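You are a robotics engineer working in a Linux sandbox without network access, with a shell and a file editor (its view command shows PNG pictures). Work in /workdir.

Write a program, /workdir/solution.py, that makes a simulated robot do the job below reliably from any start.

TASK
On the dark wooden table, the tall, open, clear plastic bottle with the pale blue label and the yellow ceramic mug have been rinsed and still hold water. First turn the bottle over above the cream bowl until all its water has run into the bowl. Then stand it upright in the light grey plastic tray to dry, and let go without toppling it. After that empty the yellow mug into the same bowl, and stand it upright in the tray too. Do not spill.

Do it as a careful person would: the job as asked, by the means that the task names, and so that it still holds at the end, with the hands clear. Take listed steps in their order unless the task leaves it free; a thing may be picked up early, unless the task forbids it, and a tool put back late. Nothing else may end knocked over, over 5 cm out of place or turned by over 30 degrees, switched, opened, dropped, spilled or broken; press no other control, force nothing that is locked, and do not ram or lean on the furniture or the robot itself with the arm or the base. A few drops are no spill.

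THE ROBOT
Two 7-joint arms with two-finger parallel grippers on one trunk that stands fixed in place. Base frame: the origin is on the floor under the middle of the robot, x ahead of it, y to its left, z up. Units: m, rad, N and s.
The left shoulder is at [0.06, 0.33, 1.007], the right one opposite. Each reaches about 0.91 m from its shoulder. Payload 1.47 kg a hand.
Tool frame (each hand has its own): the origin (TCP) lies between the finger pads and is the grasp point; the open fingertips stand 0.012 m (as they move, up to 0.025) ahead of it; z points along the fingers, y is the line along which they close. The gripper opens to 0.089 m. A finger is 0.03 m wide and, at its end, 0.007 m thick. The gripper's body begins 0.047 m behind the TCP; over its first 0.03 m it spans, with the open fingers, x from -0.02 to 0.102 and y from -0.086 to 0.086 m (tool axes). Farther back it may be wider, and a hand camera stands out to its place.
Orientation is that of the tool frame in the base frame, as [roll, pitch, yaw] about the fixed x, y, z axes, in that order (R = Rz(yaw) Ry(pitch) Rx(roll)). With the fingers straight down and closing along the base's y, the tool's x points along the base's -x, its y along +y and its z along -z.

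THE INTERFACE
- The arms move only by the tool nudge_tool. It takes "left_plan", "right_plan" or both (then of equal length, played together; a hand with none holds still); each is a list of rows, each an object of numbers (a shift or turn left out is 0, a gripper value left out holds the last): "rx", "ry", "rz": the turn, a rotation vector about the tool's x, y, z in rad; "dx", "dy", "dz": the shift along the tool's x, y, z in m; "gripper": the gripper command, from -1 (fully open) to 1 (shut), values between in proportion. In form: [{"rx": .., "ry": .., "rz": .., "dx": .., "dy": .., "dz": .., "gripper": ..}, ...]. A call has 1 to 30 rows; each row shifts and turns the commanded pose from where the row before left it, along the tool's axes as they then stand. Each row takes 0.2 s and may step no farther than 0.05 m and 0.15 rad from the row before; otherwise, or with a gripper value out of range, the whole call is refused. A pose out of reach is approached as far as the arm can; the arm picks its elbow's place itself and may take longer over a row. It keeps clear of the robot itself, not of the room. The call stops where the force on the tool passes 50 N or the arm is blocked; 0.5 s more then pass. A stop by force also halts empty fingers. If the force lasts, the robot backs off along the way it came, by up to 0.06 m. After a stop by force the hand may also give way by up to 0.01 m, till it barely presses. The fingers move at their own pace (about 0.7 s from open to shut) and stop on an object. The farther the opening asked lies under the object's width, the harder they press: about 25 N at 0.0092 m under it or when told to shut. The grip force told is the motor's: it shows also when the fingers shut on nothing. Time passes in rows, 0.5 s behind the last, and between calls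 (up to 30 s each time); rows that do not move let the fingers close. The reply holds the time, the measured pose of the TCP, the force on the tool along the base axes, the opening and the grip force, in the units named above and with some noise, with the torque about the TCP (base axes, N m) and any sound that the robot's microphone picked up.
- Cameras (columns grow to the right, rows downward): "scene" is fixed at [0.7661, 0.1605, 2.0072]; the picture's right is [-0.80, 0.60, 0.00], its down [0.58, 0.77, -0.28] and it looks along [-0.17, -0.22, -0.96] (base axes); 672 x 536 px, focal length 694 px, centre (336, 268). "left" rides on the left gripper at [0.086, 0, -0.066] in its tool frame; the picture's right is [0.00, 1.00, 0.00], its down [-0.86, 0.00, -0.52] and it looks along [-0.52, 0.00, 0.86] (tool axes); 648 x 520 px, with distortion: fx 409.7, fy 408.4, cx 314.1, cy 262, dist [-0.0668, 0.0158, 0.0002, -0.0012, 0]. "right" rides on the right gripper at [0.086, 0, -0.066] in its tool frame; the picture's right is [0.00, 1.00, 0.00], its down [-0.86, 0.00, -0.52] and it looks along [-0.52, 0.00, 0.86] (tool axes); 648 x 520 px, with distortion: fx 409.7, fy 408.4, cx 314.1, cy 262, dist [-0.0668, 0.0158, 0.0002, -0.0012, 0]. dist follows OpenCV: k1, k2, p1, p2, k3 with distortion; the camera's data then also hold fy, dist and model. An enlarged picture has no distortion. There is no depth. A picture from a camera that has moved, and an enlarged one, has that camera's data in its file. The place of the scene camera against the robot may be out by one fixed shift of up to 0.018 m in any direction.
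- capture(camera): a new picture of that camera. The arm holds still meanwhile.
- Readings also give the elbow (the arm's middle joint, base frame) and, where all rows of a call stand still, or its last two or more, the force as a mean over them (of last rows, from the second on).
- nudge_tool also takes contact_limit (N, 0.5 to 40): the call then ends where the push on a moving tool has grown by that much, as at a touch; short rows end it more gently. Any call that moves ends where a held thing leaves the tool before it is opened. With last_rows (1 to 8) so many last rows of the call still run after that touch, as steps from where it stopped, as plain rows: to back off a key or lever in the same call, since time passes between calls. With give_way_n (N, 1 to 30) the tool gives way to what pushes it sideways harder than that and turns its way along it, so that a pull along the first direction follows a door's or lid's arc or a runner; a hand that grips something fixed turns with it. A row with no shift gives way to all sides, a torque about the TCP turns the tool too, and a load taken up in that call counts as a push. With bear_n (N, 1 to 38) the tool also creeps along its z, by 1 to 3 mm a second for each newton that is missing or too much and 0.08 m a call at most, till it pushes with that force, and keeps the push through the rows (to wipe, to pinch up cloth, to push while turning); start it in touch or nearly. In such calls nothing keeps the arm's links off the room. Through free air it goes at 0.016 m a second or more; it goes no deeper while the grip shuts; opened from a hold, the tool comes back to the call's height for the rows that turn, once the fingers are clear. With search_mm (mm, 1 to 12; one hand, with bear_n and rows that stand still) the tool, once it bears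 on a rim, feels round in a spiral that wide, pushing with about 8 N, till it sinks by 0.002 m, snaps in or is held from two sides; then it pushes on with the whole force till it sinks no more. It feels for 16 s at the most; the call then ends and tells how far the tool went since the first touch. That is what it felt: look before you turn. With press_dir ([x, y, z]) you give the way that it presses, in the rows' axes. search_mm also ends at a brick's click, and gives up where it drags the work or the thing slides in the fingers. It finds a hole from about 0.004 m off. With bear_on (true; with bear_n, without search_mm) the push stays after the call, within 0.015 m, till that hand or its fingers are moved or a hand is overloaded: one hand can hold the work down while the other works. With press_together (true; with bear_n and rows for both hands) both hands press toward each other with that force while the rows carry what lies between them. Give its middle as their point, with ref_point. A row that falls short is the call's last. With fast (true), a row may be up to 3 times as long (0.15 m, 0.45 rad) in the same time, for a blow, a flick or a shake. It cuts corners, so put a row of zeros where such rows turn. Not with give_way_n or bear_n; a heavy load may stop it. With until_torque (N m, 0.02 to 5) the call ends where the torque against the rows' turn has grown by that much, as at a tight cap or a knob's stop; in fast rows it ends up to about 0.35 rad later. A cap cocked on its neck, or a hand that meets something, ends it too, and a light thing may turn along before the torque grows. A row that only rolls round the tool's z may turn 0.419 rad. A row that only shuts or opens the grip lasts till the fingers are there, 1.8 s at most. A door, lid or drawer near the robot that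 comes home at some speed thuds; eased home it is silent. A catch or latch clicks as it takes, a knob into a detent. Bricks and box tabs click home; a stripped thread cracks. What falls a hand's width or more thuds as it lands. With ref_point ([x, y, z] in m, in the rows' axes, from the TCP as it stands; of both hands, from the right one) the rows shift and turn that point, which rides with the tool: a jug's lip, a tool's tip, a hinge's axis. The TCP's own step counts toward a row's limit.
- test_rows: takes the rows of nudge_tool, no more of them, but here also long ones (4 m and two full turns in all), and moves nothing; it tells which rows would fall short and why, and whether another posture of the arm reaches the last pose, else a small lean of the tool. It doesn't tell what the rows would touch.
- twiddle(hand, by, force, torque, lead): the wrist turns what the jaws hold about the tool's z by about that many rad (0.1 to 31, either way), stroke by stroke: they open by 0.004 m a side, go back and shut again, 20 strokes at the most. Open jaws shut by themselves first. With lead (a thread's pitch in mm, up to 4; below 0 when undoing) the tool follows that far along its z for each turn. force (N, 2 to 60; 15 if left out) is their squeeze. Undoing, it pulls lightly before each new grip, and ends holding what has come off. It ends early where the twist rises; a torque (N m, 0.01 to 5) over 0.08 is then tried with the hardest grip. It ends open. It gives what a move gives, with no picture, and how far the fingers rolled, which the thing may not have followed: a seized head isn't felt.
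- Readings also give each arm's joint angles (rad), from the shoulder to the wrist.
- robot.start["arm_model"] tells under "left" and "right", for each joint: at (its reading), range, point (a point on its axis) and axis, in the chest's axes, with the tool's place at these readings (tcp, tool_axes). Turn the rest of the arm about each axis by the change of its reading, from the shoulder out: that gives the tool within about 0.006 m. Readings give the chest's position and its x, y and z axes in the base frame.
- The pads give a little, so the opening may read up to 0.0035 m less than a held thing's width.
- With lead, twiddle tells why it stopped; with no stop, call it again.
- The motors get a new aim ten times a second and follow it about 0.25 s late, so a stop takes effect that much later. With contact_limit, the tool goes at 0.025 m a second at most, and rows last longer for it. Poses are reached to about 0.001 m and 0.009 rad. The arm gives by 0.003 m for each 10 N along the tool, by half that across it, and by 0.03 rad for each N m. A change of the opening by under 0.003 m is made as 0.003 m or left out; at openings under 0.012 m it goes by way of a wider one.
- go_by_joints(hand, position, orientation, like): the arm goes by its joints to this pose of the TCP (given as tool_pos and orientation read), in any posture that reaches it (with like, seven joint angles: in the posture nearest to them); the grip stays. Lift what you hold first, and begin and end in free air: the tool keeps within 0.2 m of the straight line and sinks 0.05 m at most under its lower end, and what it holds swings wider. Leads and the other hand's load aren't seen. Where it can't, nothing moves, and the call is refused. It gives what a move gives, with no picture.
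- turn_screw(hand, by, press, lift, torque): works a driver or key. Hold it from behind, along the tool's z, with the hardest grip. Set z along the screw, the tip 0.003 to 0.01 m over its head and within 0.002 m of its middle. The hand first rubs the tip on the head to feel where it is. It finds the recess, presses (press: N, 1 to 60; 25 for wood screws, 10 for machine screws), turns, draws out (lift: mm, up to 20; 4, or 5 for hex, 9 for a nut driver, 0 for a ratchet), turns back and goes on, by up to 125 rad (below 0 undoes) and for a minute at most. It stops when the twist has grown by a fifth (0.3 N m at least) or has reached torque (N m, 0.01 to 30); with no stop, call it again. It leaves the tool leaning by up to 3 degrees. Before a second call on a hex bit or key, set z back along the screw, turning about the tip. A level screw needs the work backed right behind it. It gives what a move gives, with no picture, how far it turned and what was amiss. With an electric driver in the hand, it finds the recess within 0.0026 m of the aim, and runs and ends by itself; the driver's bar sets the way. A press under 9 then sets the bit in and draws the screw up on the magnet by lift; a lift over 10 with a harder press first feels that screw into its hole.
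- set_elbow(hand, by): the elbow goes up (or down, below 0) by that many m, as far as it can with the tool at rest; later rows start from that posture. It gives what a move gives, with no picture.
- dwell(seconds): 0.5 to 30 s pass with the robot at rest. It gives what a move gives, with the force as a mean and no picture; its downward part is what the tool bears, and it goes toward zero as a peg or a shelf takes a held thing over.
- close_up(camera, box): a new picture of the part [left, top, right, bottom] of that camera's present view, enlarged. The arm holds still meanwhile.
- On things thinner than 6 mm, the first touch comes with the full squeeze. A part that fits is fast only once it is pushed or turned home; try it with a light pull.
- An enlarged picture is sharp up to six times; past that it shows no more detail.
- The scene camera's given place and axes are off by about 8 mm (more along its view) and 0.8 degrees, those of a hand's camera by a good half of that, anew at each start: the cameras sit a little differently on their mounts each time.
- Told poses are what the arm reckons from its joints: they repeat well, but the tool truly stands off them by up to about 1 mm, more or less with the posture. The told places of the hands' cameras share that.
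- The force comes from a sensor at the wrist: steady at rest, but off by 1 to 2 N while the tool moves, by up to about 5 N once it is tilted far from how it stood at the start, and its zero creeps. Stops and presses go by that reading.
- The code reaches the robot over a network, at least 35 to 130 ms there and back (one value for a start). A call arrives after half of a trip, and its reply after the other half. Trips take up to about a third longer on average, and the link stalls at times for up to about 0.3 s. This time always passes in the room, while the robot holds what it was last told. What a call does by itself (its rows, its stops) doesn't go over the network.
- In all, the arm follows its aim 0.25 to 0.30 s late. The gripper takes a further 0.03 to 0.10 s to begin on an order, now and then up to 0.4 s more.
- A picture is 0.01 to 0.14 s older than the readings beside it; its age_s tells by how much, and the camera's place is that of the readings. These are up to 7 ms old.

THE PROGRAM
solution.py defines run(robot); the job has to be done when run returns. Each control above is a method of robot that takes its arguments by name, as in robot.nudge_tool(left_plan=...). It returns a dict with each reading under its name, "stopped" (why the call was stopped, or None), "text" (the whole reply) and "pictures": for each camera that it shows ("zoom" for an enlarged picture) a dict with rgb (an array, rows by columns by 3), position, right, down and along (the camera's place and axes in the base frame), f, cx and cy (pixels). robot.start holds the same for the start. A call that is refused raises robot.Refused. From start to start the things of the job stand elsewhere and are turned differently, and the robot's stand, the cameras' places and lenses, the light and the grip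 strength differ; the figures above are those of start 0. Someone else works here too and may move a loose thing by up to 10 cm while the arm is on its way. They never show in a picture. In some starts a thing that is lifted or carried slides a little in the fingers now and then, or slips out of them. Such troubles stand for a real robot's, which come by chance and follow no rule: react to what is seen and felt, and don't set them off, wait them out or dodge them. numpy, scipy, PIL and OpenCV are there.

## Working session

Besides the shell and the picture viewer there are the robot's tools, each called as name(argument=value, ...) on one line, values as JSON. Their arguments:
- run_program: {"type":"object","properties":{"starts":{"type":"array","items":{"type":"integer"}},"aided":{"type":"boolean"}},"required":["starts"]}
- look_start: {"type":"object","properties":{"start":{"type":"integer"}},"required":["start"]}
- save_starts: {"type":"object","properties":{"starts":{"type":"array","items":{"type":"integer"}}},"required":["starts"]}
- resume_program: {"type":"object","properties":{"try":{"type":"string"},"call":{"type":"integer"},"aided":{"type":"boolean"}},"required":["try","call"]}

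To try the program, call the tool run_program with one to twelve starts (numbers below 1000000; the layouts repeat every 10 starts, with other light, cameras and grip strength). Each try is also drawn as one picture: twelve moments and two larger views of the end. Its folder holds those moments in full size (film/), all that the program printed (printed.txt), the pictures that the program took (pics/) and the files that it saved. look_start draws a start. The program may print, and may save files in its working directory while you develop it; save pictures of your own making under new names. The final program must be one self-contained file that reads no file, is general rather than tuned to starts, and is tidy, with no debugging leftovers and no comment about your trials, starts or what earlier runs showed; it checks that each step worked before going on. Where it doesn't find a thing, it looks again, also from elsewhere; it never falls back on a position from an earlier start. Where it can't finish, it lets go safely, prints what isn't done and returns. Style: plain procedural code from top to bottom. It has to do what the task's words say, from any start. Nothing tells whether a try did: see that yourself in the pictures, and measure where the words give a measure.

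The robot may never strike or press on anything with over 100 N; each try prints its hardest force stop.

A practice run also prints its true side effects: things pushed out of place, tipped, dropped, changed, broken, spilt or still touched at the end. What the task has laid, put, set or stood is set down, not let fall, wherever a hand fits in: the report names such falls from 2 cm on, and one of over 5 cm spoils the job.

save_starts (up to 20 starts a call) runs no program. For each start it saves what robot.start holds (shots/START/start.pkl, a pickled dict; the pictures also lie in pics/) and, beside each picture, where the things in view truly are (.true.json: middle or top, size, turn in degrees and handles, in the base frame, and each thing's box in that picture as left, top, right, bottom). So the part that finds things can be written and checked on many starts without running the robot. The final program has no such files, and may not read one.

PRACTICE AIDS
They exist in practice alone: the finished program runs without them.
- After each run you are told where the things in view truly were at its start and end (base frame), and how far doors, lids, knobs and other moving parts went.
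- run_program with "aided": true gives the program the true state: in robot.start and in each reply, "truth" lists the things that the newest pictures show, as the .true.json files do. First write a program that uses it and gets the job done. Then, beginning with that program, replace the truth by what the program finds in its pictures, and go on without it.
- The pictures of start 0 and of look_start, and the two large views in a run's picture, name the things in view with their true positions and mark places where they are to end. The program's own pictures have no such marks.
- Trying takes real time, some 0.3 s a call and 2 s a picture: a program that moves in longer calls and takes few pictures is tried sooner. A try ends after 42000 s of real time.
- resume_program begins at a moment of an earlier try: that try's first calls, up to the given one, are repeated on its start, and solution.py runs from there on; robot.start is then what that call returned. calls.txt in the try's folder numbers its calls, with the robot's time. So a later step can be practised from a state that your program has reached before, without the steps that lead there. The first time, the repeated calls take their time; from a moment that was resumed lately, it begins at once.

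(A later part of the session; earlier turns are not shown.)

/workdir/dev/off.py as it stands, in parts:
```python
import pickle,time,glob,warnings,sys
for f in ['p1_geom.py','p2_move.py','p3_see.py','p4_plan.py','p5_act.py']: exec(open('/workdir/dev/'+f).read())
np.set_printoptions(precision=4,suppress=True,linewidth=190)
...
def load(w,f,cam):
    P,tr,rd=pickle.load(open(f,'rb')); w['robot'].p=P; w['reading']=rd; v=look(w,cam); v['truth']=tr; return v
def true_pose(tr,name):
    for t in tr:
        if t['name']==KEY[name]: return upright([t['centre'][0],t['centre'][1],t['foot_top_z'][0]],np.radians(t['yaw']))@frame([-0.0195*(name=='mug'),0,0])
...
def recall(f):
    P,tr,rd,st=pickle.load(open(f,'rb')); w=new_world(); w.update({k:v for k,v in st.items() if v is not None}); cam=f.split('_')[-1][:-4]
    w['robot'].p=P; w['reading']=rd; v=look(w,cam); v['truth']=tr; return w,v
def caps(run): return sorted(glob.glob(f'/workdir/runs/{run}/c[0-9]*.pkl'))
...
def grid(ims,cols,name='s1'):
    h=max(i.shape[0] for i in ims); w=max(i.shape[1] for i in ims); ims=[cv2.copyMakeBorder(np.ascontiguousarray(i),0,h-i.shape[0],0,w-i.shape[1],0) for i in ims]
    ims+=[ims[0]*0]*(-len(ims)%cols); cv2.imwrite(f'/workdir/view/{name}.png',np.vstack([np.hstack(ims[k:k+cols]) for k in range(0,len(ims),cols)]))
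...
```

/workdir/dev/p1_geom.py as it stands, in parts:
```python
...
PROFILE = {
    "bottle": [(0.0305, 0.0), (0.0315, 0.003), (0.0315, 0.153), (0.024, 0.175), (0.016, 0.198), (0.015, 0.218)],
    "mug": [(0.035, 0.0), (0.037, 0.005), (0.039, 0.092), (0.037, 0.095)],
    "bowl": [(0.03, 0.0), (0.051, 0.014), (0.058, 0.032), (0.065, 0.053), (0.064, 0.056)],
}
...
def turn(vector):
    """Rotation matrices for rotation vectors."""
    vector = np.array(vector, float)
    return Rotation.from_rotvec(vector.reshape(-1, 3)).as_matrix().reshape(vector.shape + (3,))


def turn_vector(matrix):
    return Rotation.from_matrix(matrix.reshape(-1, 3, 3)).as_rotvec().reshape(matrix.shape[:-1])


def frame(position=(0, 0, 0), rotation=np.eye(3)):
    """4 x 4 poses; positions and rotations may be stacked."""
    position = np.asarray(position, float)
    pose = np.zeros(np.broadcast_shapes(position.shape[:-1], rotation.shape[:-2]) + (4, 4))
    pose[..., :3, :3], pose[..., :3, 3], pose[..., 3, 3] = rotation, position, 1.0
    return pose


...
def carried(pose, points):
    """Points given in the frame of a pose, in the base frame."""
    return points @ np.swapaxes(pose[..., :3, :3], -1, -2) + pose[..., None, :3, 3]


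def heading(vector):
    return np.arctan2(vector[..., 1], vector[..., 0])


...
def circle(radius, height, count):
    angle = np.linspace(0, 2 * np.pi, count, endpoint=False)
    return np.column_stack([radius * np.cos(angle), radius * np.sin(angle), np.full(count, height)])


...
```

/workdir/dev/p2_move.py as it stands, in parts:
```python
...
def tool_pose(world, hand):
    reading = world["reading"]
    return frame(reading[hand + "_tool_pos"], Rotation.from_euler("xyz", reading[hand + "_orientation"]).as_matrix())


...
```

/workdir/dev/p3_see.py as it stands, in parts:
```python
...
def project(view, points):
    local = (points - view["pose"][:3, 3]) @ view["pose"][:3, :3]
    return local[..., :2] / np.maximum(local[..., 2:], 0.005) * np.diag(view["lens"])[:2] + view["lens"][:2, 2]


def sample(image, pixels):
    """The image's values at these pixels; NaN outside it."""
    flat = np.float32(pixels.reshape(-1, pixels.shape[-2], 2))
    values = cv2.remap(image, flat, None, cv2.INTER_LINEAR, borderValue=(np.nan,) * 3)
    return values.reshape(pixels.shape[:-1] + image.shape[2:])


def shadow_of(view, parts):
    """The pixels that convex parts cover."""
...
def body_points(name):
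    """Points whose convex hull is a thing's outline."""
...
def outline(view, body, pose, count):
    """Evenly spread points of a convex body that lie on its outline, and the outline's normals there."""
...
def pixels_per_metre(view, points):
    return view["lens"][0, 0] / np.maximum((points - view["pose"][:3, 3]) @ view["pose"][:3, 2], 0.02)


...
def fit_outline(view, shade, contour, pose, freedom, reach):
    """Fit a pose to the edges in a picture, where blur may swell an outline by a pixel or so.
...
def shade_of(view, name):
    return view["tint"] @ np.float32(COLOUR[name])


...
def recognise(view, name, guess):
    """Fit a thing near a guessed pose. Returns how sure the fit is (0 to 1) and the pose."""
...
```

View /workdir/view/s1.png

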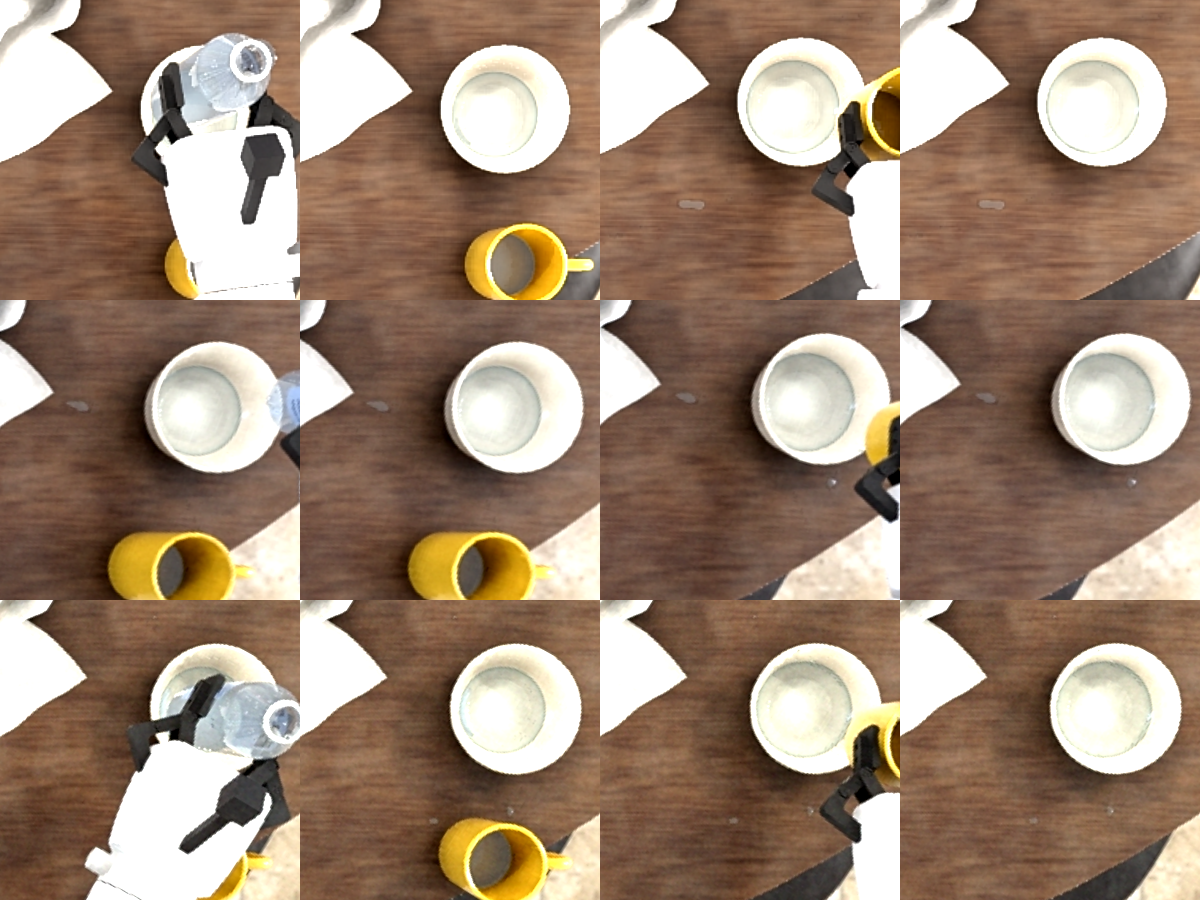

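```bash
cd /workdir/dev; cat > t32.py <<'E'
from off import *
ims=[]; A=[]
hs=np.arange(0.11,0.2,0.005)
for run in sorted(glob.glob('/workdir/runs/01[01]_start*')):
    for f in caps(run.split('/')[-1])[9:]:
        if 'scene' in f: continue
        w,v=recall(f); p=true_pose(v['truth'] or [],'bottle')
        if p is None or w['held'] or np.linalg.norm(v['pose'][:3,3]-p[:3,3]-[0,0,0.15])>0.2: continue
        s,q=recognise(v,'bottle',p); c=v['pose'][:3,3]-q[:3,3]; a=heading(c); d=np.hypot(*c[:2])
        rs=np.arange(0.01,0.038,0.0002); row=[]
        for h in hs:
            phi=np.arccos(rs/d); prof=0
            for sg in(1,-1):
                P=q[:3,3]+np.column_stack([rs*np.cos(a+sg*phi),rs*np.sin(a+sg*phi),0*rs+h])
                t=sample(v['tint'],project(v,P)); prof=prof+np.linalg.norm(t[6:]-t[:-6],axis=1)
            row.append(rs[3:-3][np.nanargmax(prof)] if np.isfinite(prof).all() else np.nan)
        A.append(row)
print(hs); print(np.nanmedian(A,0)); print(np.nanpercentile(A,25,axis=0)); print(np.nanpercentile(A,75,axis=0))
r,h=np.array(PROFILE['bottle']).T; print(np.interp(hs,h,r))
E
python t32.py 2>&1 | grep -v Warn
```

```text
[0.11  0.115 0.12  0.125 0.13  0.135 0.14  0.145 0.15  0.155 0.16  0.165 0.17  0.175 0.18  0.185 0.19  0.195]
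[0.0315 0.0316 0.0316 0.0316 0.0316 0.0313 0.0313 0.0316 0.0316 0.0314 0.0312 0.0296 0.0266 0.0235 0.0212 0.0168 0.0142 0.015 ]
[0.0314 0.0313 0.0314 0.0314 0.0314 0.031  0.031  0.031  0.0308 0.0308 0.0303 0.028  0.0255 0.0222 0.0195 0.016  0.0138 0.0142]
[0.0318 0.0318 0.0318 0.032  0.032  0.0316 0.0316 0.0324 0.0322 0.0331 0.0318 0.0339 0.0306 0.031  0.0256 0.0205 0.0162 0.0334]
[0.0315 0.0315 0.0315 0.0315 0.0315 0.0315 0.0315 0.0315 0.0315 0.0308 0.0291 0.0274 0.0257 0.024  0.0223 0.0205 0.0188 0.017 ]
```

```bash
cd /workdir/dev; python - <<'E'
s=open('p1_geom.py').read()
s=s.replace('''    "bottle": [(0.0305, 0.0), (0.0315, 0.003), (0.0315, 0.153), (0.024, 0.175), (0.016, 0.198), (0.015, 0.218)],''','''    "bottle": [(0.0305, 0.0), (0.0315, 0.003), (0.0315, 0.157), (0.0285, 0.166), (0.0145, 0.189), (0.016, 0.198),
               (0.015, 0.218)],''')
open('p1_geom.py','w').write(s)
E
cat > t29.py <<'E'
import off
from off import *
import collections
MODE=sys.argv[1]
def held_pose(view,name,tool,hold,fresh):
    body=body_points(name); body=carried(hold,body[body[:,2]<0.19])
    shade=shade_of(view,name)
    if name=='bottle' and MODE!='blue':
        own=np.nanmedian(view['tint'][shadow_of(view,[carried(tool,body)])>0],0)
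        shade=(0.5*shade if MODE=='both' else 0)-0.7*np.log(np.linalg.norm(view['tint']-own,axis=2)/0.25+1)
    shifts=np.mgrid[-0.04:0.041:0.002,0:1,-0.008:0.0081:0.001].reshape(3,-1).T if fresh else np.outer(np.arange(-0.04,0.041,0.002),[1,0,0])
    fits=[]
    for p in [0] if fresh else np.arange(-0.4,0.41,0.02):
        turned=tool@frame(rotation=turn([0,p,0])); points,normals=outline(view,body,turned,150)
        placed=carried(turned,points+shifts[:,None])
        pixels=project(view,placed); offset=(1+0.001*pixels_per_metre(view,placed))[...,None]*normals
        step=np.clip(sample(shade,pixels-offset)-sample(shade,pixels+offset),-0.3,0.4)
        scores=np.nansum(step,1)/np.maximum(np.isfinite(step).sum(1),60)
        fits.append((scores.max(),turned@frame(shifts[scores.argmax()])))
    out=[]
    for s,g in sorted(fits,key=lambda f:-f[0])[:3]:
        pose,iv,ag=fit_outline(view,shade,lambda pose:outline(view,body,pose,200),g,np.diag([.01,0,.01,0,.1,0])[[0,2] if fresh else [0,4]],0.002)
        out.append((ag*min(1,iv/0.3),iv,np.linalg.inv(tool)@pose@hold))
    return max(out,key=lambda o:o[0])
rng=np.random.default_rng(0); R=collections.defaultdict(list); ims=[]
rp=off.robot_parts; off.robot_parts=lambda w,h:[] if h==cam else rp(w,h)
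for run in sorted(glob.glob('/workdir/runs/01[23]_start*')):
    last=None
    for f in caps(run.split('/')[-1]):
        if 'scene' in f: continue
        P,tr,rd,st=pickle.load(open(f,'rb')); cam=f.split('_')[-1][:-4]
        if cam not in st['held']: continue
        n=st['held'][cam]; w,v=recall(f); tool=tool_pose(w,cam); fresh=last is None or not np.allclose(last,w['hold']); last=w['hold']
        belief=w['hold'] if fresh else frame(rotation=turn([0,rng.uniform(-.25,.25),0]))@frame([rng.uniform(-.02,.02),0,0])@ref
        t=time.time(); ag,iv,H=held_pose(v,n,tool,belief,fresh); D=H@np.linalg.inv(w['hold'] if fresh else ref)
        if fresh: ref=H
        R[n,fresh].append((ag,iv,D[0,3]*1000,D[2,3]*1000,np.degrees(turn_vector(D[:3,:3])[1]),time.time()-t))
        im=v['rgb'][...,::-1].copy(); b=body_points(n)
        for u in project(v,carried(tool@H,outline(v,b[b[:,2]<0.19],tool@H,200)[0])): cv2.circle(im,tuple(int(x) for x in u),3,(255,0,255),-1)
        ims.append((-abs(R[n,fresh][-1][4]),cv2.resize(im,None,fx=0.5,fy=0.5,interpolation=cv2.INTER_AREA)))
np.set_printoptions(precision=2)
for n in R:
    a=np.array(R[n]); print(MODE,n,len(a),*[f'{k}{np.percentile(a[:,i],[0,10,50,90,100])}' for i,k in enumerate(['sure','iv','dx','dz','pitch'])])
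ims.sort(key=lambda i:i[0]); grid([i[1] for i in ims[:8]],4,'s_'+MODE)
E
python t29.py blue > /tmp/a.txt 2>&1 & python t29.py near > /tmp/b.txt 2>&1; wait; python t29.py both | grep bottle; cat /tmp/a.txt; grep -v mug /tmp/b.txt
```

```text
both ('bottle', True) 20 sure[0.49 0.6  0.76 0.91 0.94] iv[0.43 0.47 0.5  0.67 0.69] dx[-3.04 -2.94 -1.97 -0.58  4.16] dz[-2.65  0.06  1.58  3.89  4.68] pitch[-0. -0.  0.  0.  0.]
both ('bottle', False) 72 sure[0.52 0.66 0.85 0.97 1.  ] iv[0.4  0.46 0.51 0.69 0.73] dx[-4.6  -1.94 -0.25  1.    2.4 ] dz[-4.97 -2.13  0.38  2.34  4.5 ] pitch[-8.88 -3.95  0.28  4.23  6.7 ]
blue ('bottle', True) 20 sure[0.45 0.54 0.68 0.81 0.85] iv[0.43 0.47 0.5  0.67 0.69] dx[-3.25 -3.18 -2.59 -0.49  4.39] dz[-2.68 -0.48  1.26  3.51  4.22] pitch[-0. -0.  0.  0.  0.]
blue ('bottle', False) 72 sure[0.44 0.53 0.67 0.88 0.98] iv[0.38 0.46 0.51 0.67 0.72] dx[-34.04  -2.24   0.12   1.32   2.29] dz[-4.48 -2.42  0.3   2.91 11.12] pitch[-13.17  -3.79   0.07   3.61  32.31]
blue ('mug', True) 16 sure[0.64 0.69 0.91 0.98 1.  ] iv[0.58 0.66 0.74 0.79 0.81] dx[-4.91 -4.5  -2.64  1.86  4.01] dz[-4.62 -1.24  7.63  9.62 10.21] pitch[-0. -0.  0.  0.  0.]
blue ('mug', False) 49 sure[0.64 0.76 0.92 0.98 1.  ] iv[0.57 0.64 0.71 0.79 0.86] dx[-3.57 -1.74  0.74  2.09  2.87] dz[-5.58 -1.29  0.05  2.01  3.2 ] pitch[-10.71  -6.06  -1.66   9.86  37.56]
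near ('bottle', True) 20 sure[0.56 0.65 0.75 0.9  0.94] iv[0.47 0.47 0.5  0.67 0.69] dx[-3.09 -2.98 -2.18 -0.82 -0.09] dz[-0.95  0.39  1.62  3.95  4.66] pitch[-0. -0.  0.  0.  0.]
near ('bottle', False) 72 sure[0.53 0.63 0.83 0.96 1.  ] iv[0.33 0.46 0.51 0.69 0.74] dx[-4.62 -2.74 -0.04  1.22  3.15] dz[-4.47 -2.09  0.46  2.4   4.62] pitch[-7.35 -2.97  0.    4.03 13.32]
```

```bash
cd /workdir/dev; python - <<'E'
s=open('t29.py').read()
s=s.replace("    shade=shade_of(view,name)\n","    shade=shade_of(view,name)\n    if name=='mug': shade=np.clip(shade,-0.2,float(sys.argv[2]))\n")
s=s.replace("frame(rotation=turn([0,rng.uniform(-.25,.25),0]))@frame([rng.uniform(-.02,.02),0,0])@ref","frame([rng.uniform(-.02,.02),0,0])@frame(rotation=turn([0,rng.uniform(-.25,.25),0]))@ref")
open('t29.py','w').write(s)
E
python t29.py both 0.6 > /tmp/a.txt 2>&1 & python t29.py near 0.9 > /tmp/b.txt 2>&1; wait; cat /tmp/a.txt /tmp/b.txt
```

```text
both ('bottle', True) 20 sure[0.49 0.6  0.76 0.91 0.94] iv[0.43 0.47 0.5  0.67 0.69] dx[-3.04 -2.94 -1.97 -0.58  4.16] dz[-2.65  0.06  1.58  3.89  4.68] pitch[-0. -0.  0.  0.  0.]
both ('bottle', False) 72 sure[0.52 0.67 0.86 0.98 1.  ] iv[0.41 0.46 0.51 0.68 0.72] dx[-5.89 -3.44 -0.22  0.84  2.41] dz[-0.95 -0.49 -0.01  0.49  2.  ] pitch[-7.85 -1.63 -0.32  3.2   6.77]
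both ('mug', True) 16 sure[0.61 0.65 0.84 0.95 0.98] iv[0.59 0.6  0.69 0.74 0.81] dx[-4.07  2.44  3.22  4.2   4.99] dz[-3.2  -1.53 -0.41  1.94  9.75] pitch[-0. -0.  0.  0.  0.]
both ('mug', False) 49 sure[0.53 0.72 0.83 0.95 0.99] iv[0.58 0.61 0.67 0.73 0.86] dx[-3.15 -1.28  0.22  2.28  3.75] dz[-2.14 -0.43  0.16  1.32  1.83] pitch[-10.76  -4.51  -0.11  11.03  25.09]
near ('bottle', True) 20 sure[0.56 0.65 0.75 0.9  0.94] iv[0.47 0.47 0.5  0.67 0.69] dx[-3.09 -2.98 -2.18 -0.82 -0.09] dz[-0.95  0.39  1.62  3.95  4.66] pitch[-0. -0.  0.  0.  0.]
near ('bottle', False) 72 sure[0.48 0.64 0.86 0.97 1.  ] iv[0.45 0.48 0.51 0.68 0.72] dx[-5.95 -2.33 -0.06  1.18  4.3 ] dz[-1.11 -0.43 -0.01  0.39  1.54] pitch[-6.38 -1.81 -0.32  2.79  8.51]
near ('mug', True) 16 sure[0.64 0.67 0.84 0.97 0.98] iv[0.59 0.63 0.69 0.77 0.81] dx[-4.36 -2.49  0.3   4.18  4.88] dz[-4.67 -2.31  3.42  8.63 10.05] pitch[-0. -0.  0.  0.  0.]
near ('mug', False) 49 sure[0.64 0.74 0.86 0.98 1.  ] iv[0.58 0.62 0.69 0.77 0.82] dx[-3.3  -2.52  0.14  1.31  3.13] dz[-2.01 -0.4   0.08  1.17  2.97] pitch[-13.51  -6.08  -1.48  11.64  36.42]
```

View /workdir/view/s_both.png

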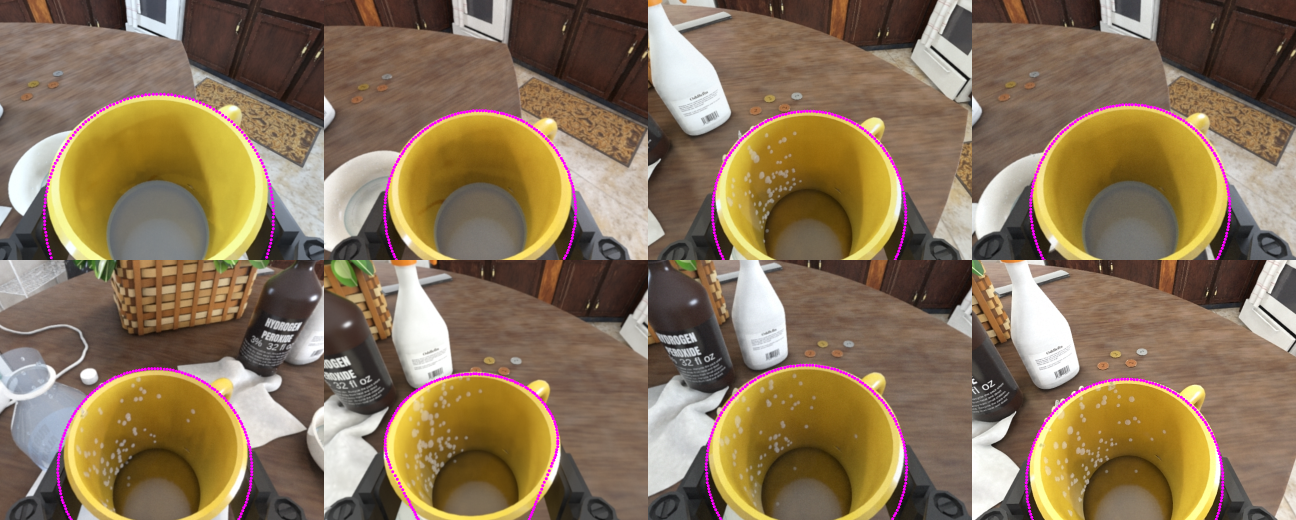

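```bash
cd /workdir/dev && cat build.sh && wc -l p*.py dbg.py && cat p1_geom.py p2_move.py
```

```text
#!/bin/bash
# build.sh [dbg]
cd /workdir/dev
python - "$@" <<'PY'
import sys
parts=[open(f).read().strip('\n') for f in ['p1_geom.py','p2_move.py','p3_see.py','p4_plan.py','p5_act.py']]
if sys.argv[1:]: parts+= [open(a+'.py').read() for a in sys.argv[1:]]
else: parts=['\n'.join(l for l in p.split('\n') if 'world["debug"]' not in l) for p in parts]
open('/workdir/solution.py','w').write('\n\n\n'.join(parts)+'\n')
PY
  226 p1_geom.py
   74 p2_move.py
  316 p3_see.py
  189 p4_plan.py
  252 p5_act.py
   70 dbg.py
 1127 total
"""Empty the bottle and then the mug into the bowl, and stand each of them in the tray."""

import cv2
import numpy as np
from scipy.optimize import least_squares
from scipy.spatial.transform import Rotation

TABLE_Z = 0.95
UP = np.array([0.0, 0.0, 1.0])
HANDS = ("left", "right")
OUTWARD = {"left": 1.0, "right": -1.0}
OTHER = {"left": "right", "right": "left"}
FULL_OPENING = 0.089
REST = np.array([1.15, -1.1, -0.4, 2.05, -0.85, 1.15, 0.45])
TRAVEL_Z = TABLE_Z + 0.36
ATTEMPTS = 12

# Round things, as (radius, height) from the foot to the top.
PROFILE = {
    "bottle": [(0.0305, 0.0), (0.0315, 0.003), (0.0315, 0.157), (0.0285, 0.166), (0.0145, 0.189), (0.016, 0.198),
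               (0.015, 0.218)],
    "mug": [(0.035, 0.0), (0.037, 0.005), (0.039, 0.092), (0.037, 0.095)],
    "bowl": [(0.03, 0.0), (0.051, 0.014), (0.058, 0.032), (0.065, 0.053), (0.064, 0.056)],
}
HANDLE = [(0.039, 0.022), (0.066, 0.026), (0.078, 0.042), (0.078, 0.07), (0.068, 0.085), (0.039, 0.085)]
TRAY_HALF = np.array([0.1165, 0.082])
TRAY_HEIGHT, TRAY_FLOOR, TRAY_CORNER, TRAY_TAPER = 0.035, 0.004, 0.018, 0.018
NECK_RING = (0.016, 0.197)

# How each vessel is held (height of the grip, dip of the fingers, how far the grip stays short
# of the axis) and between which tilts it pours.
GRIP = {"bottle": (0.10, 0.10, 0.0), "mug": (0.066, 0.30, 0.004)}
FLOW = {"bottle": np.radians([80, 125, 155]), "mug": np.radians([55, 100, 120])}


class Trouble(Exception):
    """A step did not work."""


class OutOfReach(Trouble):
    """An arm has no clear way to do a step."""


# ---------------------------------------------------------------- geometry

def turn(vector):
    """Rotation matrices for rotation vectors."""
    vector = np.array(vector, float)
    return Rotation.from_rotvec(vector.reshape(-1, 3)).as_matrix().reshape(vector.shape + (3,))


def turn_vector(matrix):
    return Rotation.from_matrix(matrix.reshape(-1, 3, 3)).as_rotvec().reshape(matrix.shape[:-1])


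def frame(position=(0, 0, 0), rotation=np.eye(3)):
    """4 x 4 poses; positions and rotations may be stacked."""
    position = np.asarray(position, float)
    pose = np.zeros(np.broadcast_shapes(position.shape[:-1], rotation.shape[:-2]) + (4, 4))
    pose[..., :3, :3], pose[..., :3, 3], pose[..., 3, 3] = rotation, position, 1.0
    return pose


def upright(position, yaw):
    return frame(position, turn(np.multiply.outer(yaw, UP)))


def raised(pose, by):
    return frame(np.multiply.outer(by, UP)) @ pose


def at_height(pose, z):
    return raised(pose, z - pose[..., 2, 3])


def backed(pose, by):
    return pose @ frame(np.multiply.outer(by, -UP))


def carried(pose, points):
    """Points given in the frame of a pose, in the base frame."""
    return points @ np.swapaxes(pose[..., :3, :3], -1, -2) + pose[..., None, :3, 3]


def heading(vector):
    return np.arctan2(vector[..., 1], vector[..., 0])


def apart(pose, other):
    return np.linalg.norm(pose[..., :2, 3] - other[..., :2, 3], axis=-1)


def tilt_of(pose):
    return np.arccos(np.clip(pose[2, 2], -1, 1))


def shifted(name, pose, other):
    """Whether two poses of a thing differ by more than the cameras may err."""
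    turned = name == "tray" and abs(np.sin(heading(pose[:3, 0]) - heading(other[:3, 0]))) > 0.1
    return turned or apart(pose, other) > (0.02 if name in GRIP else 0.015)


def wrapped(angle):
    return (angle + np.pi) % (2 * np.pi) - np.pi


def blend(start, end, share):
    """The poses at the given shares of the way from start to end."""
    start, end, share = start[..., None, :, :], end[..., None, :, :], np.asarray(share)[:, None]
    swing = turn_vector(np.swapaxes(start[..., :3, :3], -1, -2) @ end[..., :3, :3])
    position = start[..., :3, 3] + share * (end[..., :3, 3] - start[..., :3, 3])
    return frame(position, start[..., :3, :3] @ turn(share * swing))


def leg(start, end, steps):
    return blend(start, end, np.arange(1, steps + 1) / steps)


def through(start, *stops):
    """Routes from a pose through stops, each given with its number of steps."""
    poses = np.broadcast_arrays(start, *[pose for pose, _ in stops])
    return np.concatenate([leg(a, b, steps) for a, b, (_, steps) in zip(poses, poses[1:], stops)], -3)


def level_hand(position, yaw, dip):
    """A tool pose with the camera on top and the fingers dipping a little below the level."""
    along_x = np.array([[0.0, 0, 1], [0, -1, 0], [1, 0, 0]])
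    return upright(position, yaw) @ frame(rotation=turn([0, dip, 0]) @ along_x)


# ---------------------------------------------------------------- shapes

def circle(radius, height, count):
    angle = np.linspace(0, 2 * np.pi, count, endpoint=False)
    return np.column_stack([radius * np.cos(angle), radius * np.sin(angle), np.full(count, height)])


BALL = np.vstack([circle(np.cos(angle), np.sin(angle), 10) for angle in np.linspace(-1.3, 1.3, 6)])


def box(*spans, step=0.012):
    """Points on the faces of a box."""
    lines = [np.linspace(low, high, int(np.ceil((high - low) / step)) + 1) for low, high in spans]
    points = np.stack(np.meshgrid(*lines), -1).reshape(-1, 3)
    return points[(np.isclose(points, points.min(0)) | np.isclose(points, points.max(0))).any(1)]


def vessel_points(name):
    radius, height = np.array(PROFILE[name]).T
    points = [circle(np.interp(z, height, radius), z, 20) for z in np.linspace(0, height[-1], 14)]
    points.append(circle(radius[0] / 2, 0.0, 8))
    if name == "mug":
        points += [np.linspace([a[0], y, a[1]], [b[0], y, b[1]], 4)
                   for a, b in zip(HANDLE, HANDLE[1:]) for y in (-0.006, 0.006)]
    return np.vstack(points)


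def hand_parts(opening):
    """The convex parts of a hand, as points in its tool frame."""
    finger = box((-0.015, 0.015), (opening / 2, opening / 2 + 0.012), (-0.04, 0.041 - 0.32 * opening))
    lever = box((-0.008, 0.008), (0.04, 0.06 + 0.3 * opening), (-0.09, -0.045))
    return [finger, finger * [1, -1, 1], lever, lever * [1, -1, 1],
            box((-0.027, 0.027), (-0.051, 0.051), (-0.1, -0.047), step=0.018),
            box((-0.036, 0.036), (-0.052, 0.052), (-0.18, -0.1), step=0.022),
            box((-0.056, -0.03), (-0.017, 0.017), (-0.122, -0.083), step=0.014),
            box((0.07, 0.11), (-0.014, 0.014), (-0.1, -0.066), step=0.014),
            np.vstack([circle(0.04, z, 12) for z in np.linspace(-0.29, -0.19, 6)])]


# ---------------------------------------------------------------- the arms

def arm_model(start, hand):
    model = {key: np.array(value, float) for key, value in start["arm_model"][hand].items()}
    chest = frame(start["chest position"], np.array(start["chest axes"]).T)
    model["point"] = carried(chest, model["point"])
    model["axis"] = model["axis"] @ chest[:3, :3].T / np.linalg.norm(model["axis"], axis=1)[:, None]
    model["tool"] = chest @ frame(model["tcp"], turn(turn_vector(model["tool_axes"].T)))
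    return model


def forward(arm, joints):
    """The tool's pose, and a point and the direction of each joint's axis."""
    motion, points, axes = frame(np.zeros(joints.shape[:-1] + (3,))), [], []
    for i, (point, axis) in enumerate(zip(arm["point"], arm["axis"])):
        points.append(motion[..., :3, :3] @ point + motion[..., :3, 3])
        axes.append(motion[..., :3, :3] @ axis)
        rotation = turn((joints[..., i, None] - arm["at"][i]) * axis)
        motion = motion @ frame(point - rotation @ point, rotation)
    return motion @ arm["tool"], np.stack(points, -2), np.stack(axes, -2)


def rehearse(arm, joints, paths):
    """The joint angles along each of many tool paths, and how far the tool misses each path."""
    joints = np.broadcast_to(joints, (len(paths), 7))
    track, miss = [], np.zeros(len(paths))
    for goal in np.swapaxes(paths, 0, 1):
        for _ in range(4):
            tool, points, axes = forward(arm, joints)
            error = np.hstack([goal[:, :3, 3] - tool[:, :3, 3],
                               0.3 * turn_vector(goal[:, :3, :3] @ np.swapaxes(tool[:, :3, :3], 1, 2))])
            effect = np.concatenate([np.cross(axes, tool[:, None, :3, 3] - points), 0.3 * axes], 2)
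            normal = np.swapaxes(effect, 1, 2) @ effect + 1e-4 * np.eye(6)
            step = (effect @ np.linalg.solve(normal, error[..., None]))[..., 0]
            joints = joints + step / np.maximum(1.0, np.abs(step).max(1, keepdims=True) / 0.25)
        track.append(joints)
        miss = np.maximum(miss, np.linalg.norm(error, axis=1))
    return np.stack(track, 1), miss


def joint_room(arm, track):
    """The least angle that is left, on each track, to a joint's limit or to a straight elbow."""
    low, high = arm["range"].T.copy()
    low[3] = 0.55
    return np.minimum(track - low, high - track).min((1, 2))


def arm_balls(arm, joints):
    """The middles and radii of balls that cover the arm from the elbow to the wrist."""
    _, points, axes = forward(arm, joints)
    elbow, wrist = points[..., 3, :], points[..., 5, :]
    forearm = axes[..., 4, :] * np.sign(((wrist - elbow) * axes[..., 4, :]).sum(-1, keepdims=True))
    middles = [elbow] + [wrist - back * forearm for back in (0.3, 0.22, 0.15, 0.08)]
    middles += [wrist + side * axes[..., 5, :] for side in (-0.035, 0.035)]
    return np.stack(middles, -2), np.array([0.08, 0.065, 0.06, 0.075, 0.08, 0.05, 0.05])


# ---------------------------------------------------------------- moving

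def tool_pose(world, hand):
    reading = world["reading"]
    return frame(reading[hand + "_tool_pos"], Rotation.from_euler("xyz", reading[hand + "_orientation"]).as_matrix())


def joints_of(world, hand):
    return np.array(world["reading"][hand + "_joint angles"])


def rows_between(poses):
    steps = np.linalg.inv(poses[:-1]) @ poses[1:]
    values = np.hstack([steps[:, :3, 3], turn_vector(steps[:, :3, :3])])
    return [dict(zip(("dx", "dy", "dz", "rx", "ry", "rz"), map(float, row))) for row in values]


def paced(poses, speed, spin):
    """One pose for each row of a smooth run through the given ones, at so many m and rad a second."""
    steps = np.linalg.inv(poses[:-1]) @ poses[1:]
    seconds = np.maximum(np.linalg.norm(steps[:, :3, 3], axis=1) / speed,
                         np.linalg.norm(turn_vector(steps[:, :3, :3]), axis=1) / spin)
    clock = np.concatenate([[0.0], np.cumsum(seconds + 1e-6)])
    pace = np.convolve(np.ones(int(np.ceil(clock[-1] / 0.2))), np.ones(3))
    places = np.interp(np.cumsum(pace) / pace.sum() * clock[-1], clock, np.arange(len(poses)))
    indices = np.minimum(places.astype(int), len(poses) - 2)
    return np.array([blend(poses[i], poses[i + 1], [place - i])[0] for i, place in zip(indices, places)])


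def nudge(world, hand, rows, **options):
    """Play rows and tell why they were stopped, if they were. Notice when a held vessel has left the fingers."""
    world["reading"] = world["robot"].nudge_tool(**{hand + "_plan": rows}, **options)
    stopped = world["reading"]["stopped"]
    if stopped:
        world["reading"] = world["robot"].dwell(seconds=0.5)
    if hand in world["held"] and world["reading"][hand + "_opening"] < 0.015:
        raise Trouble(f"the {world['held'].pop(hand)} slipped out of the fingers")
    return stopped


def grips(world, hand, name):
    return abs(world["reading"][hand + "_opening"] + 0.003 - 2 * np.max(PROFILE[name], 0)[0]) < 0.008


def set_fingers(world, hand, command):
    nudge(world, hand, [{"gripper": command}, {}, {}])


def move(world, hand, path, speed=0.15, spin=0.5):
    """Go through free air along a path, or to a single pose."""
    poses = paced(np.concatenate([tool_pose(world, hand)[None], path.reshape(-1, 4, 4)]), speed, spin)
    for part in np.array_split(poses, int(np.ceil(len(poses) / 30))):
        stopped = nudge(world, hand, rows_between(np.concatenate([tool_pose(world, hand)[None], part])))
        error = np.linalg.inv(tool_pose(world, hand)) @ part[-1]
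        if stopped or np.linalg.norm(error[:3, 3]) > 0.008 or np.linalg.norm(turn_vector(error[:3, :3])) > 0.06:
            raise Trouble(f"the {hand} hand did not get through: {stopped or 'it fell short'}")


def lower_to_touch(world, hand, most):
    """Go straight down, slowly, until something bears the hand or its load."""
    for _ in range(int(np.ceil(most / 0.03))):
        if nudge(world, hand, rows_between(raised(tool_pose(world, hand), -0.0015 * np.arange(21))), contact_limit=4):
            return
    raise Trouble(f"the {hand} hand met nothing to set its load on")


def home_pose(hand):
    """Where a hand waits: above the table's near edge, with its camera on the table."""
    side, yaw = {"left": (0.33, -0.12), "right": (-0.29, 0.45)}[hand]
    return level_hand([0.42, side, 1.36], yaw, 0.5)


def at_home(world, hand):
    return np.allclose(tool_pose(world, hand), home_pose(hand), atol=0.02)
```

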